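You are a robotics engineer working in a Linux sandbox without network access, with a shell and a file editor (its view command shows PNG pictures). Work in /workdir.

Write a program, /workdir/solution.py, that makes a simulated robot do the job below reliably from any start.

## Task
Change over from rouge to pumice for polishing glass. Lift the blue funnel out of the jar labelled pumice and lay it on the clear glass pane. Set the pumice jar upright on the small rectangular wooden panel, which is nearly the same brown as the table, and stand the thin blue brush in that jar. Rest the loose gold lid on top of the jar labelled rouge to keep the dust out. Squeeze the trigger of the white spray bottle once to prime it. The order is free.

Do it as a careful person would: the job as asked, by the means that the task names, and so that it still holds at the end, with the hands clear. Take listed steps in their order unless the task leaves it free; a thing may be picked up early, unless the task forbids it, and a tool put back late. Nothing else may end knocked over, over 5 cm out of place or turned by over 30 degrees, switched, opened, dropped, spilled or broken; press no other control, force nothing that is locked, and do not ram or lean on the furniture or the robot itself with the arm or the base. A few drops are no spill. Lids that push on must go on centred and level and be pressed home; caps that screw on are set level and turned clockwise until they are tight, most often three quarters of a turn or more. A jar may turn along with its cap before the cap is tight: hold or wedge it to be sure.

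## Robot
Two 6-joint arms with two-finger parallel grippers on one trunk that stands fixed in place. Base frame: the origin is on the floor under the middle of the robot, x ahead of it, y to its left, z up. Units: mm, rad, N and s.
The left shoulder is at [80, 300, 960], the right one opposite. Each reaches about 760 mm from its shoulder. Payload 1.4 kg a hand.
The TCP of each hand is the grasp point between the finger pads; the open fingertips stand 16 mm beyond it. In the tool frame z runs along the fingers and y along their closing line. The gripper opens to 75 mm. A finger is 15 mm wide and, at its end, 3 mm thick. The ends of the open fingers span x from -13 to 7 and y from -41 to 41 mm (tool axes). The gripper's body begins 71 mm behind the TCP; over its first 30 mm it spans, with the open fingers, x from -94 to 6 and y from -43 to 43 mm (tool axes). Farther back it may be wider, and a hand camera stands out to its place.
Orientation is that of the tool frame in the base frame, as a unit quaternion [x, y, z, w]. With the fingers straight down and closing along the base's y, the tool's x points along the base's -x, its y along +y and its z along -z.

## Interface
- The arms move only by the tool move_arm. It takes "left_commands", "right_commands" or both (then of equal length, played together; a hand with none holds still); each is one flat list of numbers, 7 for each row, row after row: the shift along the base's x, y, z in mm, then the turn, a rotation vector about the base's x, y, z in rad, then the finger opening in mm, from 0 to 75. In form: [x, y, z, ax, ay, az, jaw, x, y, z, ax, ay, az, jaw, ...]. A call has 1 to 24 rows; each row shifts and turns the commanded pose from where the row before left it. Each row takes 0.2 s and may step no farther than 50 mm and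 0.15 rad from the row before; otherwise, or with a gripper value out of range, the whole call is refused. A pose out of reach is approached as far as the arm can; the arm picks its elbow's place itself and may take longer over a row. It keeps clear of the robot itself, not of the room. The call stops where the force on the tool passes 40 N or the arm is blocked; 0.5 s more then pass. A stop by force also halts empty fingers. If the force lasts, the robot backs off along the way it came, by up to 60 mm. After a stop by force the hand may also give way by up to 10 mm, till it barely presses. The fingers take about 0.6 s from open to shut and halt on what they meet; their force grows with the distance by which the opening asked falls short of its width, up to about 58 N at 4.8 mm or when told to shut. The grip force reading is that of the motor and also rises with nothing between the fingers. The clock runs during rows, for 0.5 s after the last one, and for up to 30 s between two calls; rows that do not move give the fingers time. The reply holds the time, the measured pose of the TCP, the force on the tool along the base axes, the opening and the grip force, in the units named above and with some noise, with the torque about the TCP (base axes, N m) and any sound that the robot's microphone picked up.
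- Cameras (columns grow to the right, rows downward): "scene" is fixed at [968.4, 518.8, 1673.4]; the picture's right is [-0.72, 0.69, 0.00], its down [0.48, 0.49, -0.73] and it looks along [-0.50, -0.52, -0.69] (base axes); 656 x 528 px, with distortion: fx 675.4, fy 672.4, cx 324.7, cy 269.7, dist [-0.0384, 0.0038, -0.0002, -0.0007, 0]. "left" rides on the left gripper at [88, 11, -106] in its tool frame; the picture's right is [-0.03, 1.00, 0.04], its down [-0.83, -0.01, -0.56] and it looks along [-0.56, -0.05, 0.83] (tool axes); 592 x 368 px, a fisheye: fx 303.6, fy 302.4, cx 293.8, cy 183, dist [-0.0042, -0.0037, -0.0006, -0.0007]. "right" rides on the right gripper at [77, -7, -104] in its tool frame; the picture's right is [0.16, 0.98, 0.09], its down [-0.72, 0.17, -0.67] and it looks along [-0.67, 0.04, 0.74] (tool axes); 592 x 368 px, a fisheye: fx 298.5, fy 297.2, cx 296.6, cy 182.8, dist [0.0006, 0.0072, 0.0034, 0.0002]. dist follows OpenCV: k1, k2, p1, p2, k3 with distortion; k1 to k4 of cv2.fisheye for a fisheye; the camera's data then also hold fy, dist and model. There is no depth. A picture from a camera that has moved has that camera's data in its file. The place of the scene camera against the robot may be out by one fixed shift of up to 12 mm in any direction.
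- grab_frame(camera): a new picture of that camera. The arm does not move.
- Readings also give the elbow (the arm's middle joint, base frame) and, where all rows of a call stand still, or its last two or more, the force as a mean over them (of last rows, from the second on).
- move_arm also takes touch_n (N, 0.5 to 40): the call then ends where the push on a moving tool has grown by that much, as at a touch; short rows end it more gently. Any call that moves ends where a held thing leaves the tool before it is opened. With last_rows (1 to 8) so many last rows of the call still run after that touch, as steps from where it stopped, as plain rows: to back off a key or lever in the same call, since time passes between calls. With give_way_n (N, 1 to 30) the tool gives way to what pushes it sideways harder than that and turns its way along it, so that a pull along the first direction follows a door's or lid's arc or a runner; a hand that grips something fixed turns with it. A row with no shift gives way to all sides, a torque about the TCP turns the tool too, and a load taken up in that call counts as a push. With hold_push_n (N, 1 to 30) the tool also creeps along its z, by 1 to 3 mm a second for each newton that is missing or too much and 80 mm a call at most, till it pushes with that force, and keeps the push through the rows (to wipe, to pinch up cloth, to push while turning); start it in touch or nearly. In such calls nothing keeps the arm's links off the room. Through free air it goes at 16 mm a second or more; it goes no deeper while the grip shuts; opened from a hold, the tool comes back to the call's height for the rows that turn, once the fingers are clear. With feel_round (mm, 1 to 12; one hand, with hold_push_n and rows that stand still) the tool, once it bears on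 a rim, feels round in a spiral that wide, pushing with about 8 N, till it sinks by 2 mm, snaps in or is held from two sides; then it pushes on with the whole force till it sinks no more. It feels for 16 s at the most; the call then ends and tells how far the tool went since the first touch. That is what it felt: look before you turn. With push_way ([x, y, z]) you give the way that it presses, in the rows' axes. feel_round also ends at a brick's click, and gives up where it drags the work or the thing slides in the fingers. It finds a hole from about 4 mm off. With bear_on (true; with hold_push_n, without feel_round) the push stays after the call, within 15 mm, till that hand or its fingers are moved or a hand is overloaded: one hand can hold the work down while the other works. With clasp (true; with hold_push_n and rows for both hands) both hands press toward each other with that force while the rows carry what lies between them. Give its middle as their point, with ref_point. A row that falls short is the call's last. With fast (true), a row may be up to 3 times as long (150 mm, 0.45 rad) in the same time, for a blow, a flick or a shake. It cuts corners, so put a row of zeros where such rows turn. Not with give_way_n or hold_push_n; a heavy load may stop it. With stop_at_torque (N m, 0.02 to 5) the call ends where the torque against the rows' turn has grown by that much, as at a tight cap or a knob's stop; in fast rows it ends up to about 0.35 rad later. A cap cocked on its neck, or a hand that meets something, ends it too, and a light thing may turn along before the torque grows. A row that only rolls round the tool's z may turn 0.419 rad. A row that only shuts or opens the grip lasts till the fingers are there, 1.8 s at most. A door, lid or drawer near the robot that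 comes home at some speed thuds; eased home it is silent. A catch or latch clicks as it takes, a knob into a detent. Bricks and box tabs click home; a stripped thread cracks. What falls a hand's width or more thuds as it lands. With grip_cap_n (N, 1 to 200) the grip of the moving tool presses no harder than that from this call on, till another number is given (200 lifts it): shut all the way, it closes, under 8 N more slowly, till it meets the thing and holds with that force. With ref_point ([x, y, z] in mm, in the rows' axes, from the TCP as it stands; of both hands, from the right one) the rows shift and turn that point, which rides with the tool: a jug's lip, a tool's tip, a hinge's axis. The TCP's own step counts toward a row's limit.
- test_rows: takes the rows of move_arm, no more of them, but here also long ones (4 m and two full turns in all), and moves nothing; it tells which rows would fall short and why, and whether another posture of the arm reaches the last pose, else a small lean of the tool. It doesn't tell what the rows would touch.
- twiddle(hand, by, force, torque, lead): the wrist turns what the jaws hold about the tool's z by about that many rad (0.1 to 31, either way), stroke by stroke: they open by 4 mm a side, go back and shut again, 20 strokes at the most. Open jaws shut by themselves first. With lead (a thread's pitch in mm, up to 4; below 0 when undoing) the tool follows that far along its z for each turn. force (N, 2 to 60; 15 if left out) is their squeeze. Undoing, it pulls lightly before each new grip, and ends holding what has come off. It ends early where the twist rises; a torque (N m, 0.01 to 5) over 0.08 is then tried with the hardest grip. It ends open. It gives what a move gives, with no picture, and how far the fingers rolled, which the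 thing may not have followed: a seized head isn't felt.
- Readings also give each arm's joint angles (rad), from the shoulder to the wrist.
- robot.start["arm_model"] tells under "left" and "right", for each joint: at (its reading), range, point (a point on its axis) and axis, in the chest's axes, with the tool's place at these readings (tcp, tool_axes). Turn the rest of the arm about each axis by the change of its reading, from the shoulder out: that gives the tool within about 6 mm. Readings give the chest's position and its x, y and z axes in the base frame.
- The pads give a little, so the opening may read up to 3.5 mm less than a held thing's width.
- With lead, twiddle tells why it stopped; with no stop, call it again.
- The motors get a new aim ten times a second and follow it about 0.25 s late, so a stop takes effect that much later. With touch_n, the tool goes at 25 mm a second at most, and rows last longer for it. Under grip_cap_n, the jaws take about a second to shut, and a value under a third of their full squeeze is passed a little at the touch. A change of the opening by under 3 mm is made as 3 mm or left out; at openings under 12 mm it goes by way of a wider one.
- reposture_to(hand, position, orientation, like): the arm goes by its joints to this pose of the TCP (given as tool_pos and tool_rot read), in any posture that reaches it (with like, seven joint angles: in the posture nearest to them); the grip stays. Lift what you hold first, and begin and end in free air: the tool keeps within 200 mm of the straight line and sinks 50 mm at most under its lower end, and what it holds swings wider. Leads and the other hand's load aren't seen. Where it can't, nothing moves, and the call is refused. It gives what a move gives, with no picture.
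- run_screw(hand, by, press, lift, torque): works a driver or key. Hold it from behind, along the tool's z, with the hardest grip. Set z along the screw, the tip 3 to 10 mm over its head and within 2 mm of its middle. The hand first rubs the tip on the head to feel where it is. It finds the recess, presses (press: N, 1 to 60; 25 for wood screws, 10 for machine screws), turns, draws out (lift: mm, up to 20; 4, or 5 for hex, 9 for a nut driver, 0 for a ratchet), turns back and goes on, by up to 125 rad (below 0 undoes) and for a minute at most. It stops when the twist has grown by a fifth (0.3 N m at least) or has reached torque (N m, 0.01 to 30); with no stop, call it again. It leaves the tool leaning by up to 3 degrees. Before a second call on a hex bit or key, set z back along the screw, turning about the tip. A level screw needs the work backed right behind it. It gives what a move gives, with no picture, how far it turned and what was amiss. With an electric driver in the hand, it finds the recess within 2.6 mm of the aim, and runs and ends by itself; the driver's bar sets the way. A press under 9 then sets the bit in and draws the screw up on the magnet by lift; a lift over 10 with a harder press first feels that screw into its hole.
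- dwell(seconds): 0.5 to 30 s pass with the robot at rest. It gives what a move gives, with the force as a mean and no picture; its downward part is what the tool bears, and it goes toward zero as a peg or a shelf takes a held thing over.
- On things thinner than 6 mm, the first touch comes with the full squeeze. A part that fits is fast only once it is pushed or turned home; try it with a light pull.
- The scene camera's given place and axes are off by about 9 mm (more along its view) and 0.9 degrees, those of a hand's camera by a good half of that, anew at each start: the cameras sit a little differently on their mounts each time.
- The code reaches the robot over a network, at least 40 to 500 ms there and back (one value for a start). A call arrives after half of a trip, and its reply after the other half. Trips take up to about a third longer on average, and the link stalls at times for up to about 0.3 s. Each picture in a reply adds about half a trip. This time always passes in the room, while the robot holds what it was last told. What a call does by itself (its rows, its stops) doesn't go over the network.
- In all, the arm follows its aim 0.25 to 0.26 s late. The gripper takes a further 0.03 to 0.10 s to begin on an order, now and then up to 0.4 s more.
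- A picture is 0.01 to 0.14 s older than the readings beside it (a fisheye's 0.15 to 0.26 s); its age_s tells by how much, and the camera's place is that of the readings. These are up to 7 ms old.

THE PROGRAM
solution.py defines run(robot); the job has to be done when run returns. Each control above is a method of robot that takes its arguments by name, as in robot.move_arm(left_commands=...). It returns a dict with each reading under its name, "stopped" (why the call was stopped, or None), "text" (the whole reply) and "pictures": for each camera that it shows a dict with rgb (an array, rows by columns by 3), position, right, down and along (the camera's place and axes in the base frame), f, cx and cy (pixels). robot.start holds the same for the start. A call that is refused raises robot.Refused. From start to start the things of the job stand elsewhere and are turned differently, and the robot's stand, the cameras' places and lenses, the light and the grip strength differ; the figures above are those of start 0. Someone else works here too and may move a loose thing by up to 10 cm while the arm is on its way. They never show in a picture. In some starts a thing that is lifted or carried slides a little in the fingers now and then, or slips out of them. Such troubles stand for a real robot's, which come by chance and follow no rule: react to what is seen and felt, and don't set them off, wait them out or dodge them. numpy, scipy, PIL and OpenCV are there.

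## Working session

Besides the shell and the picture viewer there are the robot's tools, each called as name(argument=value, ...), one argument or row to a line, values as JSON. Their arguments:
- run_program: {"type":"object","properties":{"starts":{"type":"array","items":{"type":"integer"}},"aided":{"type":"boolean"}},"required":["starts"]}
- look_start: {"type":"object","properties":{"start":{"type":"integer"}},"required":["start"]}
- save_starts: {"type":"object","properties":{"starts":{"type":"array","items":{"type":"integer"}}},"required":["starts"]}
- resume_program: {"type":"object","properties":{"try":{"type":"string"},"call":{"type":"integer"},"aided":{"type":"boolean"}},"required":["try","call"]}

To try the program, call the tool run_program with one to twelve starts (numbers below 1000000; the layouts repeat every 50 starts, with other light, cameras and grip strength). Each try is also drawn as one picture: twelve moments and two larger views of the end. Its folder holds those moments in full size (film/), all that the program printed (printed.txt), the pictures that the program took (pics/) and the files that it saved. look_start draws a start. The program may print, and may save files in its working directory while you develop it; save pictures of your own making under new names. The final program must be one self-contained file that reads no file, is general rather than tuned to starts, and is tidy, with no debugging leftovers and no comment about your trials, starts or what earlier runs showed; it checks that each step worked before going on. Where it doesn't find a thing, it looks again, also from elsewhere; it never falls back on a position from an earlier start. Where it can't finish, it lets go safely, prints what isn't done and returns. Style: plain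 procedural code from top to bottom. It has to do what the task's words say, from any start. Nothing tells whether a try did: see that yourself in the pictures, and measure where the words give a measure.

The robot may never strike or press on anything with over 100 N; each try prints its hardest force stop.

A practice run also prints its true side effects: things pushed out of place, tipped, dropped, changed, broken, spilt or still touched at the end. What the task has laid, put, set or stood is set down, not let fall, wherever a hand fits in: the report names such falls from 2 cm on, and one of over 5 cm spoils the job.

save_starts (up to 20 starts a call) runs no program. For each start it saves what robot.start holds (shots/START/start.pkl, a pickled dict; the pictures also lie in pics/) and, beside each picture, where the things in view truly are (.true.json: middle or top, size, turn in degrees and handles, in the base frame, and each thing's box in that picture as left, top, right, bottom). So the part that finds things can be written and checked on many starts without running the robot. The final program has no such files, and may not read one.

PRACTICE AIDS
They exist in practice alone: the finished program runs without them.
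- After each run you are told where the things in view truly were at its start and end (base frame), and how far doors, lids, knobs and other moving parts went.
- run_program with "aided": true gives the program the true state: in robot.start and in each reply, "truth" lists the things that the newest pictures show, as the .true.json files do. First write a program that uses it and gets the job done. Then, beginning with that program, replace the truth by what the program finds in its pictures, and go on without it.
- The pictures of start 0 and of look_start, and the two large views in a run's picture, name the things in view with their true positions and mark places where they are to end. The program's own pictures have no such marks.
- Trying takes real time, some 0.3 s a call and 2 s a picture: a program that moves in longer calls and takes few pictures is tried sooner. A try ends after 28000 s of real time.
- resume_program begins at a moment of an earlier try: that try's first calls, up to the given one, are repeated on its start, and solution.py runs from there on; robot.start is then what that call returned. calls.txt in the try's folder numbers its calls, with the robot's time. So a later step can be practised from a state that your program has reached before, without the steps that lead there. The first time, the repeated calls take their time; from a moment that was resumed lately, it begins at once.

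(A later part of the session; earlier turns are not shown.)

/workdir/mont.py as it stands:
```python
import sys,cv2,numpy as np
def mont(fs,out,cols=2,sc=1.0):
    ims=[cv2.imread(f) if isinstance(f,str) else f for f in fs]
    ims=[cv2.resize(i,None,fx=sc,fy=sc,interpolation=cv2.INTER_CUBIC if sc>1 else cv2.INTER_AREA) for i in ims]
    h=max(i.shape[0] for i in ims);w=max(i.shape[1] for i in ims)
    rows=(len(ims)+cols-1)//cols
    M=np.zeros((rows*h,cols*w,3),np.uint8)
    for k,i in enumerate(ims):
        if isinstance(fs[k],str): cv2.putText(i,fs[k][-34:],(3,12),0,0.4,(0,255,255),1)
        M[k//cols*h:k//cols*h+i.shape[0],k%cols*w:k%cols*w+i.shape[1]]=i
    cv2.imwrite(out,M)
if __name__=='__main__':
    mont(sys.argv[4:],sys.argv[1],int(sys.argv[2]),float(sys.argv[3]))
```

View /workdir/v/a.png

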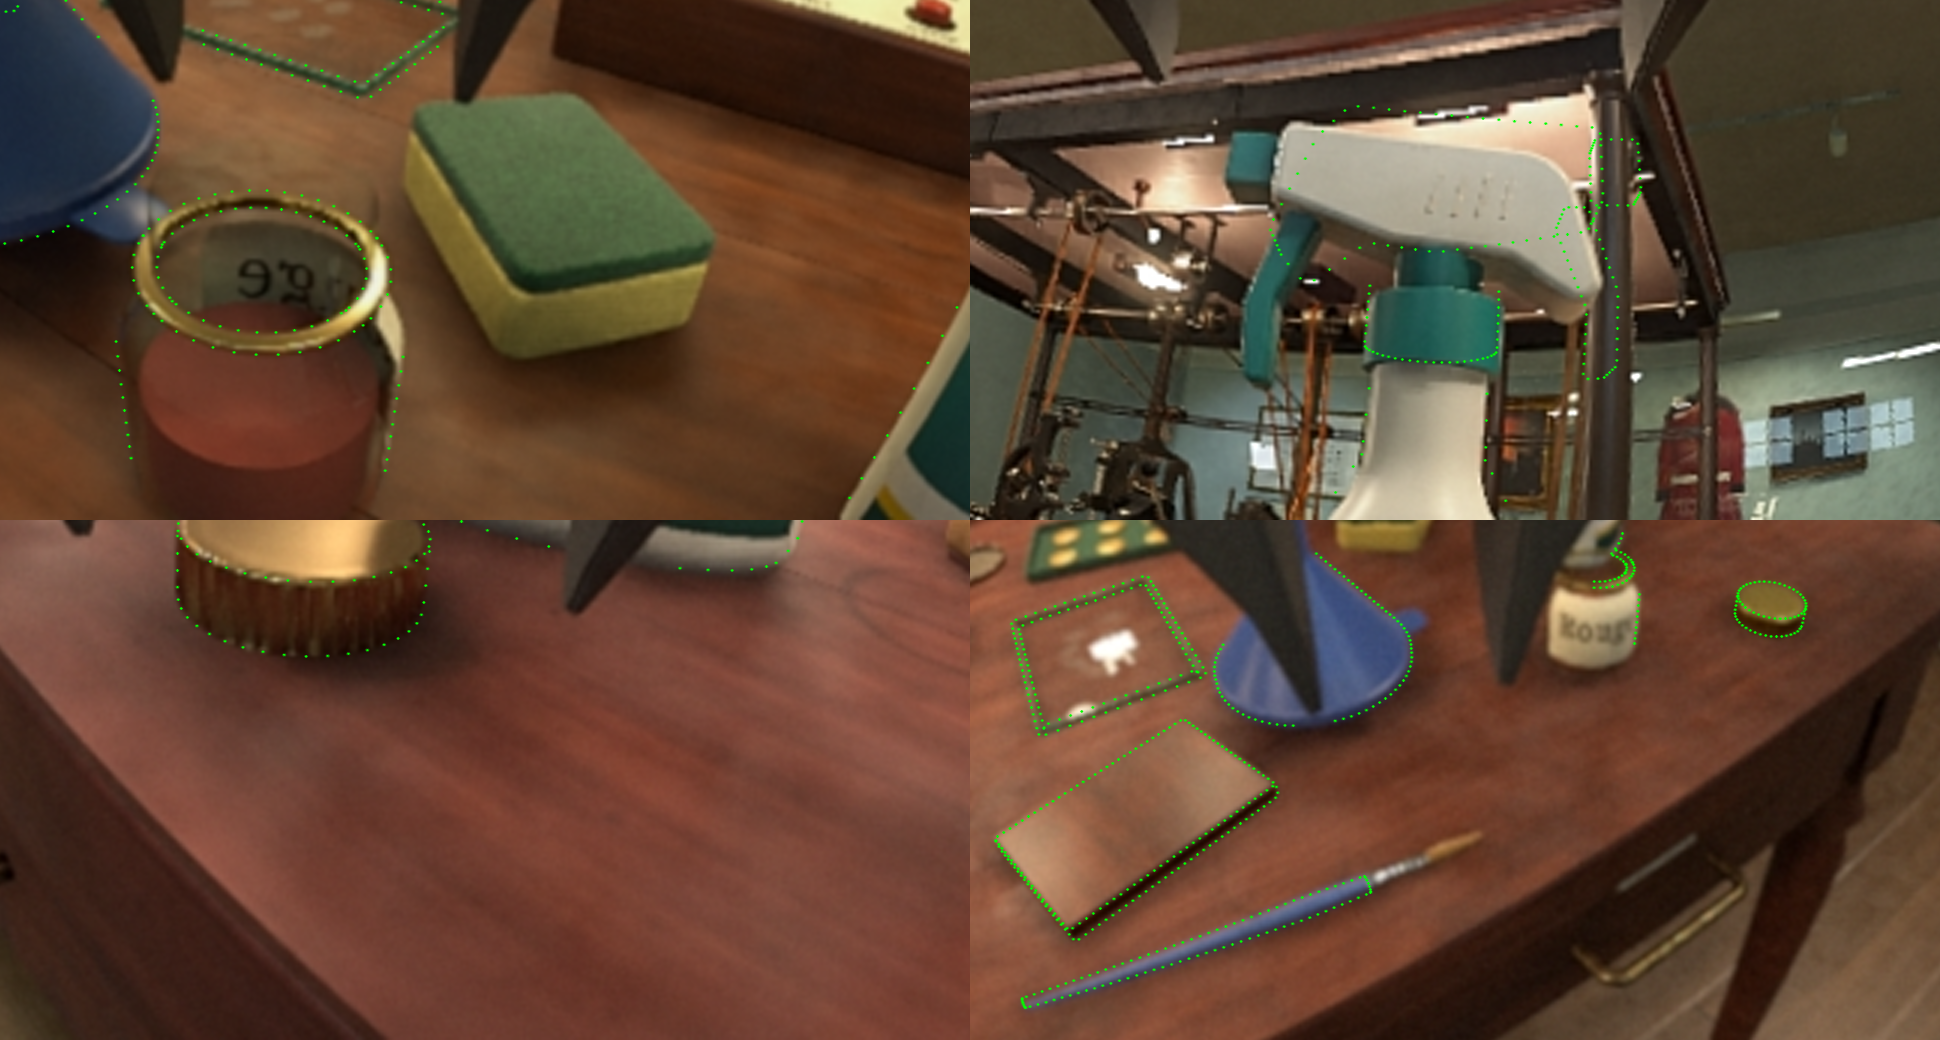

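```bash
cd /workdir && ls -la && cat kin.py cam.py
```

```text
total 1356
drwxr-xr-x  7 agent agent    4096 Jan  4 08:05 .
drwxr-xr-x 22 root  root     4096 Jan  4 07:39 ..
-rw-r--r--  1 agent agent    2706 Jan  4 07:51 cam.py
-rw-r--r--  1 agent agent    1348 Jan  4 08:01 data.py
-rw-r--r--  1 agent agent    1707 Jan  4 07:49 ex1.py
-rw-r--r--  1 agent agent    5634 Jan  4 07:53 ex2.py
-rw-r--r--  1 agent agent    4505 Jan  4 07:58 ex3.py
-rw-r--r--  1 agent agent    2075 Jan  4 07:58 ex_common.py
-rw-r--r--  1 agent agent    2906 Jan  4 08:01 fitfinger.py
-rw-r--r--  1 agent agent    7519 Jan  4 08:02 fitshape.py
-rw-r--r--  1 agent agent    3264 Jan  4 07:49 kin.py
-rw-r--r--  1 agent agent     688 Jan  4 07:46 mont.py
-rw-r--r--  1 agent agent    1878 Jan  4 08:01 mounts.pkl
drwxr-xr-x  2 agent agent    4096 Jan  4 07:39 pics
-rw-r--r--  1 agent agent 1261876 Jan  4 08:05 poses.pkl
drwxr-xr-x 12 agent agent    4096 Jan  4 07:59 runs
-rw-r--r--  1 agent agent   15017 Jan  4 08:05 shape.pkl
drwxr-xr-x 22 agent agent    4096 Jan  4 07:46 shots
-rw-r--r--  1 agent agent    9844 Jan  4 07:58 solution.py
drwxr-xr-x  3 agent agent    4096 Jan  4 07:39 start0
drwxr-xr-x  2 agent agent    4096 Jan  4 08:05 v
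-rw-r--r--  1 agent agent    3685 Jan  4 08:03 vis0.py
import numpy as np
from scipy.spatial.transform import Rotation

UP = np.array([0.0, 0.0, 1.0])

def unit(v):
    v = np.asarray(v, float)
    return v / np.maximum(np.linalg.norm(v, axis=-1, keepdims=True), 1e-12)

def turn(v):
    return Rotation.from_rotvec(v).as_matrix()

def tool_axes(heading, pitch, roll=0.0):
    """fingers point along heading, pitch from straight down"""
    return turn([0, 0, heading]) @ turn([0, -pitch, 0]) @ np.diag([-1.0, 1.0, -1.0]) @ turn([0, 0, roll])

def forward(model, chest, q):
    R = np.eye(3); t = np.zeros(3)
    pts=[]
    for a, p, q0, qi in zip(model['axis'], model['point'], model['at'], q):
        p = np.array(p)
        pts.append(R@p+t+chest)
        if np.linalg.norm(a) < 0.5: continue
        Ri = turn(unit(a) * (qi - q0))
        t = R @ (p - Ri @ p) + t
        R = R @ Ri
    return R @ np.array(model['tcp']) + t + chest, R @ np.array(model['tool_axes']).T, np.array(pts)

def arm_geometry(model, chest):
    P = np.array(model['point']) + chest
    A = np.array(model['axis'], float)
    at = np.array(model['at'])
    T = np.array(model['tool_axes']).T
    tcp = np.array(model['tcp']) + chest
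    side = unit(A[1]); ahead = np.cross(side, UP)
    wrist = P[6] + unit(A[6]) * ((P[5] - P[6]) @ unit(A[6]))
    links = [P[3] - P[1], P[4] - P[3], wrist - P[4]]
    g = dict(base=P[0], offset=(P[1] - P[0]) @ ahead, height=P[1][2], lengths=[np.linalg.norm(l) for l in links],
             wrist=T.T @ (wrist - tcp))
    a0 = angles(g, tcp, T)[0]
    l3 = unit(links[2])
    sign = np.sign([A[0][2], 1, A[3] @ side, A[4] @ side, A[5] @ np.cross(l3, side), A[6] @ T[:, 2]])
    used = [0, 1, 3, 4, 5, 6]
    g['sign'] = sign; g['zero'] = at[used] - sign * a0
    lim = (np.array(model['range'])[used] - g['zero'][:, None]) * sign[:, None]
    g['low'] = lim.min(1); g['high'] = lim.max(1)
    return g

def angles(g, p, R):
    w = p + R @ g['wrist']
    d = w - g['base']
    yaw = np.arctan2(d[1], d[0])
    ahead = np.array([np.cos(yaw), np.sin(yaw), 0]); side = np.array([-ahead[1], ahead[0], 0])
    z = R[:, 2]
    swing = np.arcsin(np.clip(z @ side, -1, 1))
    pitch = np.arctan2(z @ ahead, z[2]) % (2 * np.pi)
    l3 = ahead * np.sin(pitch) + UP * np.cos(pitch)
    x0 = np.cross(side, l3)
    roll = np.arctan2(-R[:, 1] @ x0, R[:, 0] @ x0)
    a, b, c = g['lengths']
    r = np.hypot(d[0], d[1]) - g['offset'] - c * np.sin(pitch)
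    h = w[2] - g['height'] - c * np.cos(pitch)
    span = np.hypot(r, h)
    bend = np.arccos(np.clip((span ** 2 - a * a - b * b) / (2 * a * b), -1, 1))
    sh = np.arctan2(r, h) - np.arctan2(b * np.sin(bend), a + b * np.cos(bend))
    return np.array([yaw, sh, bend, pitch - sh - bend, swing, roll]), a + b - span

def pose_of(g, a):
    yaw, sh, bend, wp, swing, roll = a
    ahead = np.array([np.cos(yaw), np.sin(yaw), 0]); side = np.array([-ahead[1], ahead[0], 0])
    p = np.array([g['base'][0], g['base'][1], g['height']]) + ahead * g['offset']
    for l, t in zip(g['lengths'], np.cumsum([sh, bend, wp])):
        l3 = ahead * np.sin(t) + UP * np.cos(t)
        p = p + l * l3
    z = l3 * np.cos(swing) + side * np.sin(swing)
    x0 = np.cross(side, l3)
    R = np.column_stack([x0, np.cross(z, x0), z]) @ turn([0, 0, roll])
    return p - R @ g['wrist'], R
import numpy as np, cv2
from kin import *
def cam_axes(c): return np.column_stack([c['right'],c['down'],c['along']])
def project(c,P):
    v=(np.asarray(P,float)-c['position'])@cam_axes(c)
    k=c.get('dist',np.zeros(5))
    if c.get('model')=='fisheye':
        r=np.maximum(np.hypot(v[...,0],v[...,1]),1e-9); t=np.arctan2(r,v[...,2]); t2=t*t
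        s=t*(1+t2*(k[0]+t2*(k[1]+t2*(k[2]+t2*k[3]))))/r
        x,y=v[...,0]*s,v[...,1]*s
    else:
        z=np.maximum(v[...,2],1); a,b=v[...,0]/z,v[...,1]/z; r2=a*a+b*b
        s=1+r2*(k[0]+r2*(k[1]+r2*k[4]))
        x=a*s+2*k[2]*a*b+k[3]*(r2+2*a*a); y=b*s+k[2]*(r2+2*b*b)+2*k[3]*a*b
    return np.stack([c['cx']+c['f']*x,c['cy']+c.get('fy',c['f'])*y],-1)
def rays(c,px):
    px=np.asarray(px,float); x=(px[...,0]-c['cx'])/c['f']; y=(px[...,1]-c['cy'])/c.get('fy',c['f'])
    k=c.get('dist',np.zeros(5))
    if c.get('model')=='fisheye':
        r=np.maximum(np.hypot(x,y),1e-9); t=r
        for _ in range(6):
            t2=t*t; t=r/(1+t2*(k[0]+t2*(k[1]+t2*(k[2]+t2*k[3]))))
        v=np.stack([x/r*np.sin(t),y/r*np.sin(t),np.cos(t)],-1)
    else:
        a,b=x,y
        for _ in range(6):
            r2=a*a+b*b; s=1+r2*(k[0]+r2*(k[1]+r2*k[4]))
            a,b=(x-2*k[2]*a*b-k[3]*(r2+2*a*a))/s,(y-k[2]*(r2+2*b*b)-2*k[3]*a*b)/s
        v=unit(np.stack([a,b,np.ones_like(a)],-1))
    return v@cam_axes(c).T
def moved(c,d):
    A=turn(d[3:])@cam_axes(c); o=dict(c); o.update(position=c['position']+d[:3],right=A[:,0],down=A[:,1],along=A[:,2]); return o
def shape_pts(t):
    n=t['name']
    if 'size' not in t or t.get('tilt',0)>2: return None
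    s=np.array(t['size'])/2; c=np.array(t['centre']); R=turn([0,0,np.radians(t['yaw'])])
    if n in('spare glass pane','spare floor panel','brass title plate','index card'):
        return c+np.array([[i,j,k] for i in(-1,1) for j in(-1,1) for k in(-1,1)])*s@R.T
    a=np.linspace(0,6.283,48); ring=lambda r,z:np.c_[r*np.cos(a),r*np.sin(a),a*0+z]
    if n in('lid','open tin of wax'): return c+np.r_[ring(s[0],-s[2]),ring(s[0],s[2])]
    if n.startswith('jar'): return c+np.r_[ring(28,-37),ring(28,18),ring(22,39)]
def true_cam(c,truth):
    from scipy.optimize import least_squares
    H,W=c['rgb'].shape[:2]
    L=[(shape_pts(t),np.array(t['box'],float)) for t in truth if 'box' in t and shape_pts(t) is not None]
    L=[(p,b) for p,b in L if b[0]>0 and b[1]>0 and b[2]<W and b[3]<H]
    def res(d):
        cc=moved(c,d); r=[d[:3]/15,d[3:]/0.1]
        for p,b in L:
            u=project(cc,p); r.append(np.r_[u.min(0),u.max(0)]-b)
        return np.concatenate(r)
    s=least_squares(res,np.zeros(6),x_scale=[1,1,1,.003,.003,.003],loss='soft_l1')
    return moved(c,s.x),s.x,len(L),np.sqrt(np.mean(s.fun**2))
```

```bash
cd /workdir && cat vis0.py fitshape.py data.py
```

```text
from data import *
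# weights on: |light|, light, green-red, blue-green ; slack mm
STYLES = dict(blue=(.3,0,.4,1,0.2), gold=(.6,.1,.6,-1.2,0.1), crease=(.8,.2,0,0,0.4), green=(.15,0,1.5,0,.5), teal=(.3,0,1,0,.2),
              white=(.4,.4,.5,0,1.), wood=(1.6,0,0,0,.3), grey=(.6,-.2,.6,0,.1), glass=(1,0,.3,0,2.))
NAMES=list(STYLES); WEIGHTS=np.array(list(STYLES.values()))
def loft(rings, style, creases=(), spacing=4.0, counts=None):
    V=np.asarray(rings,float); W=np.roll(V,-1,1)
    F=unit(np.cross(W[1:]-V[:-1],V[1:]-W[:-1]))
    E=[(V[i,j],V[i+1,j],F[i,j],F[i,j-1],-1) for i in range(len(F)) for j in range(V.shape[1]) if counts is not None or F[i,j]@F[i,j-1]<0.99999]
    E+=[(V[i,j],W[i,j],F[i,j],F[i-1,j],NAMES.index('crease') if i in creases else -1) for i in range(1,len(F)) for j in range(V.shape[1])
        if (V[i+1,j]-V[i,j])@F[i-1,j]<0 or counts is not None]
    out=[]
    for k,(a,b,f,g,c) in enumerate(E):
        l=np.linalg.norm(b-a); n=max(1,round(l/spacing))
        if counts is not None: n=counts.setdefault(k,n)
        out+=[[*(a+(b-a)*(i+.5)/n),*((b-a)/n),*f,*g,NAMES.index(style),c] for i in range(n)]
    return np.array(out)
def lathe(profile,style,sides=40,**kw):
    a=np.arange(sides)*2*np.pi/sides
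    return loft([np.c_[p[0]*np.cos(a),p[-2]*np.sin(a),np.full(sides,p[-1])] for p in profile],style,**kw)
def slab(poly,half,style,**kw):
    poly=np.array(poly,float); mid=np.tile(poly.mean(0),(len(poly),1))
    E=loft([np.insert(q,1,y,1) for q,y in((mid,half),(poly,half),(poly,-half),(mid,-half))],style,**kw)
    cap=np.abs(E[:,6:12].reshape(-1,2,3)[:,:,1])>.99
    E[cap[:,0],7]=np.sign(E[cap[:,0],1]); E[cap[:,1],10]=np.sign(E[cap[:,1],1])
    return E[~cap.all(1)]
def frame(profile,style,**kw):
    return loft([[(x,y,z),(-x,y,z),(-x,-y,z),(x,-y,z)] for x,y,z in profile],style,**kw)
def channels(c):
    if 'ch' not in c:
        rgb=cv2.GaussianBlur(c['rgb'].astype(np.float32),(0,0),0.6); L=np.log(rgb+14)
        c['ch']=np.dstack([1.3*np.log(rgb@np.float32([.3,.59,.11])+40),L[...,1]-L[...,0],L[...,2]-L[...,1]])
    return c['ch']
def outline(c,E,p,R):
    eye=(c['position']-p)@R-E[:,:3]
    a=(eye*E[:,6:9]).sum(1)>0; b=(eye*E[:,9:12]).sum(1)>0
    idx=np.flatnonzero((a!=b)|(a&b&(E[:,13]>=0))); cr=(a&b)[idx]; E=E[idx]
    P=E[:,:3]@R.T+p; out=np.where(cr[:,None],E[:,9:12]-E[:,6:9],E[:,9:12]+E[:,6:9])
    u,t,o=project(c,np.stack([P,P+E[:,3:6]@R.T*.1,P+out@R.T*.1]))
    t=(t-u)*10; n=unit(t[:,::-1]*[1,-1]); n*=np.sign((n*(o-u)).sum(1))[:,None]
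    H,W=c['rgb'].shape[:2]; ok=(u>3).all(1)&(u<[W-4,H-4]).all(1)
    if 'mask' in c:
        i=np.clip(u,0,[W-1,H-1]).astype(int); ok&=c['mask'][i[:,1],i[:,0]]==0
    return idx[ok],u[ok],n[ok],np.where(cr,E[:,13],E[:,12]).astype(int)[ok],np.minimum(np.linalg.norm(t,axis=1),6)[ok]
def snap(c,u,n,style,reach):
    s=np.arange(-reach-1,reach+1.1,.5)
    q=(u[:,None,None]+n[:,None,None]*s[None,:,None,None]+(n[:,::-1]*[1,-1])[:,None,None]*np.array([-1.2,0,1.2])[:,None]).astype(np.float32)
    v=cv2.remap(channels(c),q.reshape(len(u),-1,2),None,cv2.INTER_LINEAR,borderMode=cv2.BORDER_REPLICATE).reshape(len(u),len(s),3,3).mean(2)
    d=v[:,:-4]-v[:,4:]; w=WEIGHTS[style][:,None]; s=s[2:-2]
    r=np.maximum(w[...,0]*np.abs(d[...,0])+(w[...,1:4]*d).sum(-1),0)
    peak=(r[:,1:-1]>=r[:,:-2])&(r[:,1:-1]>r[:,2:])
    m=peak*r[:,1:-1]/(r[:,1:-1]+.15)*np.exp(-.5*(s[1:-1]/(reach*.7))**2)
    k=m.argmax(1); i=np.arange(len(u)); a,b,e=r[i,k],r[i,k+1],r[i,k+2]
    return s[k+1]+.25*np.clip((a-e)/np.minimum(a-2*b+e,-1e-6),-1,1), peak[i,k]*b*b/(b*b+.1**2)
def draw(im,u,n,sc,col=(0,255,0)):
    for a,b in zip(u,n):
        cv2.circle(im,((a+.5)*sc*8-4).astype(int),6,col,-1,cv2.LINE_AA,3)
from vis0 import *
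from mont import mont
import sys,os
np.set_printoptions(precision=1,suppress=True,linewidth=190)
CN={}
def k_(n): return dict(counts=CN.setdefault(n,{}))
def funnel(t): return lathe([(0,0),(t[0],0),(t[0],t[1]),(t[2],t[3]),(t[4],t[5]),(0,t[5])],'blue',**k_('f'))
def lid(t): return lathe([(0,0),(t[0],0),(t[0],t[1]),(0,t[1])],'gold',creases=[2],**k_('l'))
def jar(t):
    a=np.arange(10)*np.pi/4
    return np.r_[lathe(np.c_[t[0]+t[2]*np.cos(a),t[1]+t[3]*np.sin(a)],'gold',**k_('j')),lathe([(t[4],8),(t[4],48)],'glass',**k_('j2'))]
def panel(t): return frame([(0,0,0),(t[0],t[1],0),(t[0],t[1],t[2]),(0,0,t[2])],'wood',creases=[2],**k_('p'))
def pane(t): 
    o=t[:2];i=o-t[3]; return frame([(*i,0),(*o,0),(*o,t[2]),(*i,t[2]),(*i,0),(*o,0)],'green',spacing=8,**k_('g'))
def brush(t):
    E=lathe([(0,t[0]),(t[1],t[0]),(t[2],-70),(t[3],-25),(t[4],20),(t[5],t[6]),(0,t[6])],'blue',sides=16,**k_('b'))
    E[:,:12]=(E[:,:12].reshape(-1,3)@turn([0,np.pi/2,0]).T).reshape(-1,12); E[:,2]+=4.7; return E
def head(t):
    return np.r_[lathe([(0,t[1]),(t[0],t[1]),(t[0],t[2])],'teal',sides=24,spacing=2.5,**k_('c')),
      slab([(t[3],t[4]),(t[5],t[4]),(t[6],t[7]),(t[8],243),(t[9],243),(t[10],t[7])],t[11],'teal',spacing=2.5,**k_('t')),
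      slab([(t[12],t[13]),(t[14],t[13]),(t[14],t[15]),(t[12],t[15])],t[16],'teal',spacing=2.5,**k_('n')),
      slab([(t[17],t[18]),(t[19],t[20]),(0,t[21]),(t[12],t[22]),(t[12],t[23]),(t[24],t[25]),(t[26],t[27]),(t[28],t[29])],t[30],'white',**k_('s'))]
def body(t):
    return lathe([(0,0,0),(t[0]-3,t[1]-3,0),(t[0],t[1],6),(t[2],t[3],50),(t[4],t[5],95),(t[6],t[7],115),(t[8],t[9],135),(t[10],t[11],160),(t[12],t[13],180),(t[14],t[14],200)],'white',spacing=7,**k_('y'))
SH={'funnel':(funnel,[57,8,7.6,73,5.8,125]),'lid':(lid,[23.4,15]),'jar of rouge':(jar,[22,64,1.6,1.6,28]),'spare floor panel':(panel,[65,42.5,10]),
 'spare glass pane':(pane,[75,55,5,1]),'art brush':(brush,[-112,1.5,3,4,4.6,3.6,52]),
 'spray bottle':(head,[15.5,205,224, 38,203,43,44.5,221,37,30,38,6, 42,251,53,265,7, -33,226,-20,237,239,247,269,-22,267,-31,258,-38,233,12]),
 'body':(body,[54,28,55,29,55,29,52,28,41,25,26,19,15,14,13])}
TH={n:np.array(v[1],float) for n,v in SH.items()}; TH0={n:v.copy() for n,v in TH.items()}
def tpose(T,n):
    t=T['spray bottle' if n=='body' else n]; R=turn([0,0,np.radians(t['yaw'])]); tz=np.mean([T[k]['centre'][2]-T[k]['size'][2]/2 for k in ('lid','jar of rouge','spare floor panel','spare glass pane')])
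    p=np.array([*t['centre'][:2],tz])
    if n=='funnel': p=np.array([*T['jar of pumice']['centre'][:2],t['centre'][2]-62.5])
    return p,R
def handmask(c,p,R,gap):
    m=np.zeros(c['rgb'].shape[:2],np.uint8)
    parts=[[(x,s*(gap/2+y),z) for x,y,z in((7,0,17),(7,4,17),(-6,0,17),(-21,0,0),(9,24,-50),(9,24,-66),(-75,0,-66),(-75,24,-66),(-55,0,-50))] for s in(-1,1)]
    parts.append([(x,y,z) for x in(8,-90) for y in(-60,-30,0,30,60) for z in(-60,-100)])
    for q in parts: cv2.fillConvexPoly(m,cv2.convexHull(project(c,np.array(q)@R.T+p).astype(np.int32)),1)
    return cv2.dilate(m,np.ones((5,5)))
def resp(c,st):
    ch=channels(c); gx=cv2.Sobel(ch,-1,1,0,scale=.25); gy=cv2.Sobel(ch,-1,0,1,scale=.25); w=WEIGHTS[st]; out=[]
    ax,ay=gx@w[1:4].astype(np.float32),gy@w[1:4].astype(np.float32)
    for a in np.arange(16)*np.pi/8:
        x,y=np.float32([np.cos(a),np.sin(a)])
        r=np.maximum(w[0]*(np.abs(gx[...,0]*x+gy[...,0]*y)-np.abs(gx[...,0]*y-gy[...,0]*x))-ax*x-ay*y-.5*np.abs(ax*y-ay*x),0)**2
        out.append(np.pad(cv2.dilate((255*r/(r+.01)).astype(np.uint8),np.ones((5,5))),60))
    return np.array(out)
MT=pickle.load(open('mounts.pkl','rb'))
V=[]
for d in sorted(glob.glob('runs/004*'))+['runs/002_start0']:
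    for tag,h,c,r,T in load(d):
        if h=='scene' or tag=='start': continue
        p,R=tool(r,h); x=MT[d,h]; c=moved(c,np.r_[R@x[:3],R@x[3:]]); c['mask']=handmask(c,p,R,r[h+'_finger_gap']); channels(c)
        V.append(dict(d=d,tag=tag,h=h,c=c,r=r,T=T,x=np.zeros(6)))
ES={n:SH[n][0](TH[n]) for n in SH}
def system(v,reach,dE=None):
    cc=moved(v['c'],v['x']); out=[]
    cs=[moved(v['c'],v['x']+1e-4*e) for e in np.eye(6)]
    for n in SH:
        p,R=tpose(v['T'],n); i,u,nn,st,l=outline(cc,ES[n],p,R)
        if len(u)<10: continue
        o,w=snap(cc,u,nn,st,reach); P=ES[n][i,:3]@R.T+p
        J=np.stack([((project(q,P)-u)*nn).sum(1)/1e-4 for q in cs],1)
        Js=None if dE is None else ((project(cc,P+dE[n][:,i]@R.T)-u)*nn).sum(-1).T/.01
        out.append((n,J,Js,o,w*l/6/(1+(o/(reach/4))**2),l/6))
    return out
def fitcam(v,reaches):
    for reach in reaches:
        pr=1/np.array([12,12,12,.06,.06,.06])**2; A=np.diag(pr); b=-pr*v['x']; S=system(v,reach)
        for n,J,Js,o,w,l in S: w=w*(3/reach)**2*.3; A+=J.T@(J*w[:,None]); b+=J.T@(o*w)
        v['x']=v['x']+np.linalg.solve(A,b)
    v['A']=A; v['score']=sum(s[4].sum() for s in S)/(5+sum(s[5].sum() for s in S))
if os.path.exists('shape.pkl'):
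    TH,XS=pickle.load(open('shape.pkl','rb')); ES={n:SH[n][0](TH[n]) for n in SH}
    for v,x in zip(V,XS): v['x']=x
for v in V:
    fitcam(v,[4,3])
    if v['score']>.45: continue
    best=(v['score'],v['x']); c=v['c']; M={}
    for n in SH:
        p,R=tpose(v['T'],n); i,u,nn,st,l=outline(c,ES[n],p,R)
        if len(u)<30: continue
        acc=0; bn=np.round(np.arctan2(nn[:,1],nn[:,0])*8/np.pi).astype(int)%16; ui=np.round(u).astype(int)
        for s in set(st):
            if s not in M: M[s]=np.lib.stride_tricks.sliding_window_view(resp(c,s),(121,121),(1,2))
            k=st==s; acc=acc+np.tensordot(l[k].astype(np.float32),M[s][bn[k],ui[k,1],ui[k,0]],1)
        sh=np.array(np.unravel_index(acc.argmax(),acc.shape))[::-1]-60
        v['x']=np.r_[0,0,0,np.cross(rays(c,u.mean(0)+sh),rays(c,u.mean(0)))]
        fitcam(v,[10,8,6,4,3,3])
        if v['score']>best[0]: best=(v['score'],v['x'])
    v['x']=best[1]
for it,reach in enumerate([6,5,4,4,3,3,3,3]):
    dE={n:np.array([(SH[n][0](TH[n]+.01*e)-ES[n])[:,:3] for e in np.eye(len(TH[n]))]) for n in SH}
    off=dict(zip(SH,np.cumsum([0]+[len(t) for t in TH.values()]))); N=sum(len(t) for t in TH.values())
    A=np.eye(N)/4; b=-np.concatenate([TH[n]-TH0[n] for n in SH])/4
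    for v in V:
        fitcam(v,[reach])
        if v['score']<.25: continue
        pr=1/np.array([12,12,12,.06,.06,.06])**2; B=np.diag(np.r_[pr,np.zeros(N)]); g=np.r_[-pr*v['x'],np.zeros(N)]
        for n,J,Js,o,w,l in system(v,reach,dE):
            F=np.zeros((len(o),N+6)); F[:,:6]=J; F[:,6+off[n]:6+off[n]+Js.shape[1]]=Js; w=w*.3; B+=F.T@(F*w[:,None]); g+=F.T@(o*w)
        K=B[6:,:6]@np.linalg.inv(B[:6,:6]); A+=B[6:,6:]-K@B[:6,6:]; b+=g[6:]-K@g[:6]
    d=np.linalg.solve(A,b)
    for n in SH: TH[n]=TH[n]+d[off[n]:off[n]+len(TH[n])]; ES[n]=SH[n][0](TH[n])
    print(it,np.mean([v['score'] for v in V]))
for v in V: fitcam(v,[3,3])
for n in SH: print(n,TH[n])
pickle.dump((TH,[v['x'] for v in V]),open('shape.pkl','wb'))
pickle.dump([dict(v,c={k:x for k,x in v['c'].items() if k not in('rgb','ch','mask')}) for v in V],open('poses.pkl','wb'))
print([(v['d'][-3:],v['h'],v['tag'],round(v['score'],2)) for v in V if v['score']<.35])
ims=[]
for s,tag in (('t2','rouge2'),('t5','bottle1'),('t3','lid2'),('t1','s1')):
    v=[v for v in V if v['d'].endswith(s) and v['tag']==tag][0]; im=cv2.resize(v['c']['rgb'][...,::-1],None,fx=3,fy=3,interpolation=cv2.INTER_CUBIC)
    for n in SH: i,u,nn,st,l=outline(moved(v['c'],v['x']),ES[n],*tpose(v['T'],n)); draw(im,u,nn,3)
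    ims.append(im[:520 if tag!='s1' else 660][-520:,300:1270][::-1,::-1])
mont(ims,'v/a.png',2)
import pickle,glob
from cam import *
def load(d):
    """-> list of (tag, camera name, picture, last readings, truth so far)"""
    L=pickle.load(open(d+'/log.pkl','rb')); T={}; out=[]; last=None
    for tag,cmd,r in L:
        for t in r.get('truth') or []: T[t['name']]=t
        if 'left_tool_pos' in r: last=r
        for h,c in (r.get('pictures') or {}).items(): out.append((tag.replace('pic ',''),h,c,last,dict(T)))
    return out
def rect(c,o,ex,ey,xr,yr,s=5,grid=10):
    """picture mapped on a plane, ey up, with a mm grid"""
    xs=np.arange(xr[0],xr[1],1/s); ys=np.arange(yr[1],yr[0],-1/s)
    P=np.array(o)+xs[None,:,None]*np.array(ex)+ys[:,None,None]*np.array(ey)
    u=project(c,P).astype(np.float32)
    im=cv2.remap(c['rgb'][...,::-1],u[...,0],u[...,1],cv2.INTER_CUBIC); im=(255*(im/255)**0.65).astype(np.uint8)
    for x in range(int(np.ceil(xr[0]/grid))*grid,xr[1],grid):
        for y in range(int(np.ceil(yr[0]/grid))*grid,yr[1],grid):
            cv2.drawMarker(im,(int((x-xr[0])*s),int((yr[1]-y)*s)),(0,255,255),0,4)
        cv2.putText(im,str(x),(int((x-xr[0])*s)-8,10),0,0.35,(0,255,0))
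    for y in range(int(np.ceil(yr[0]/grid))*grid,yr[1],grid): cv2.putText(im,str(y),(0,int((yr[1]-y)*s)+4),0,0.35,(0,255,0))
    return im
def tool(r,h): return np.array(r[h+'_tool_pos']),Rotation.from_quat(r[h+'_tool_rot']).as_matrix()
```

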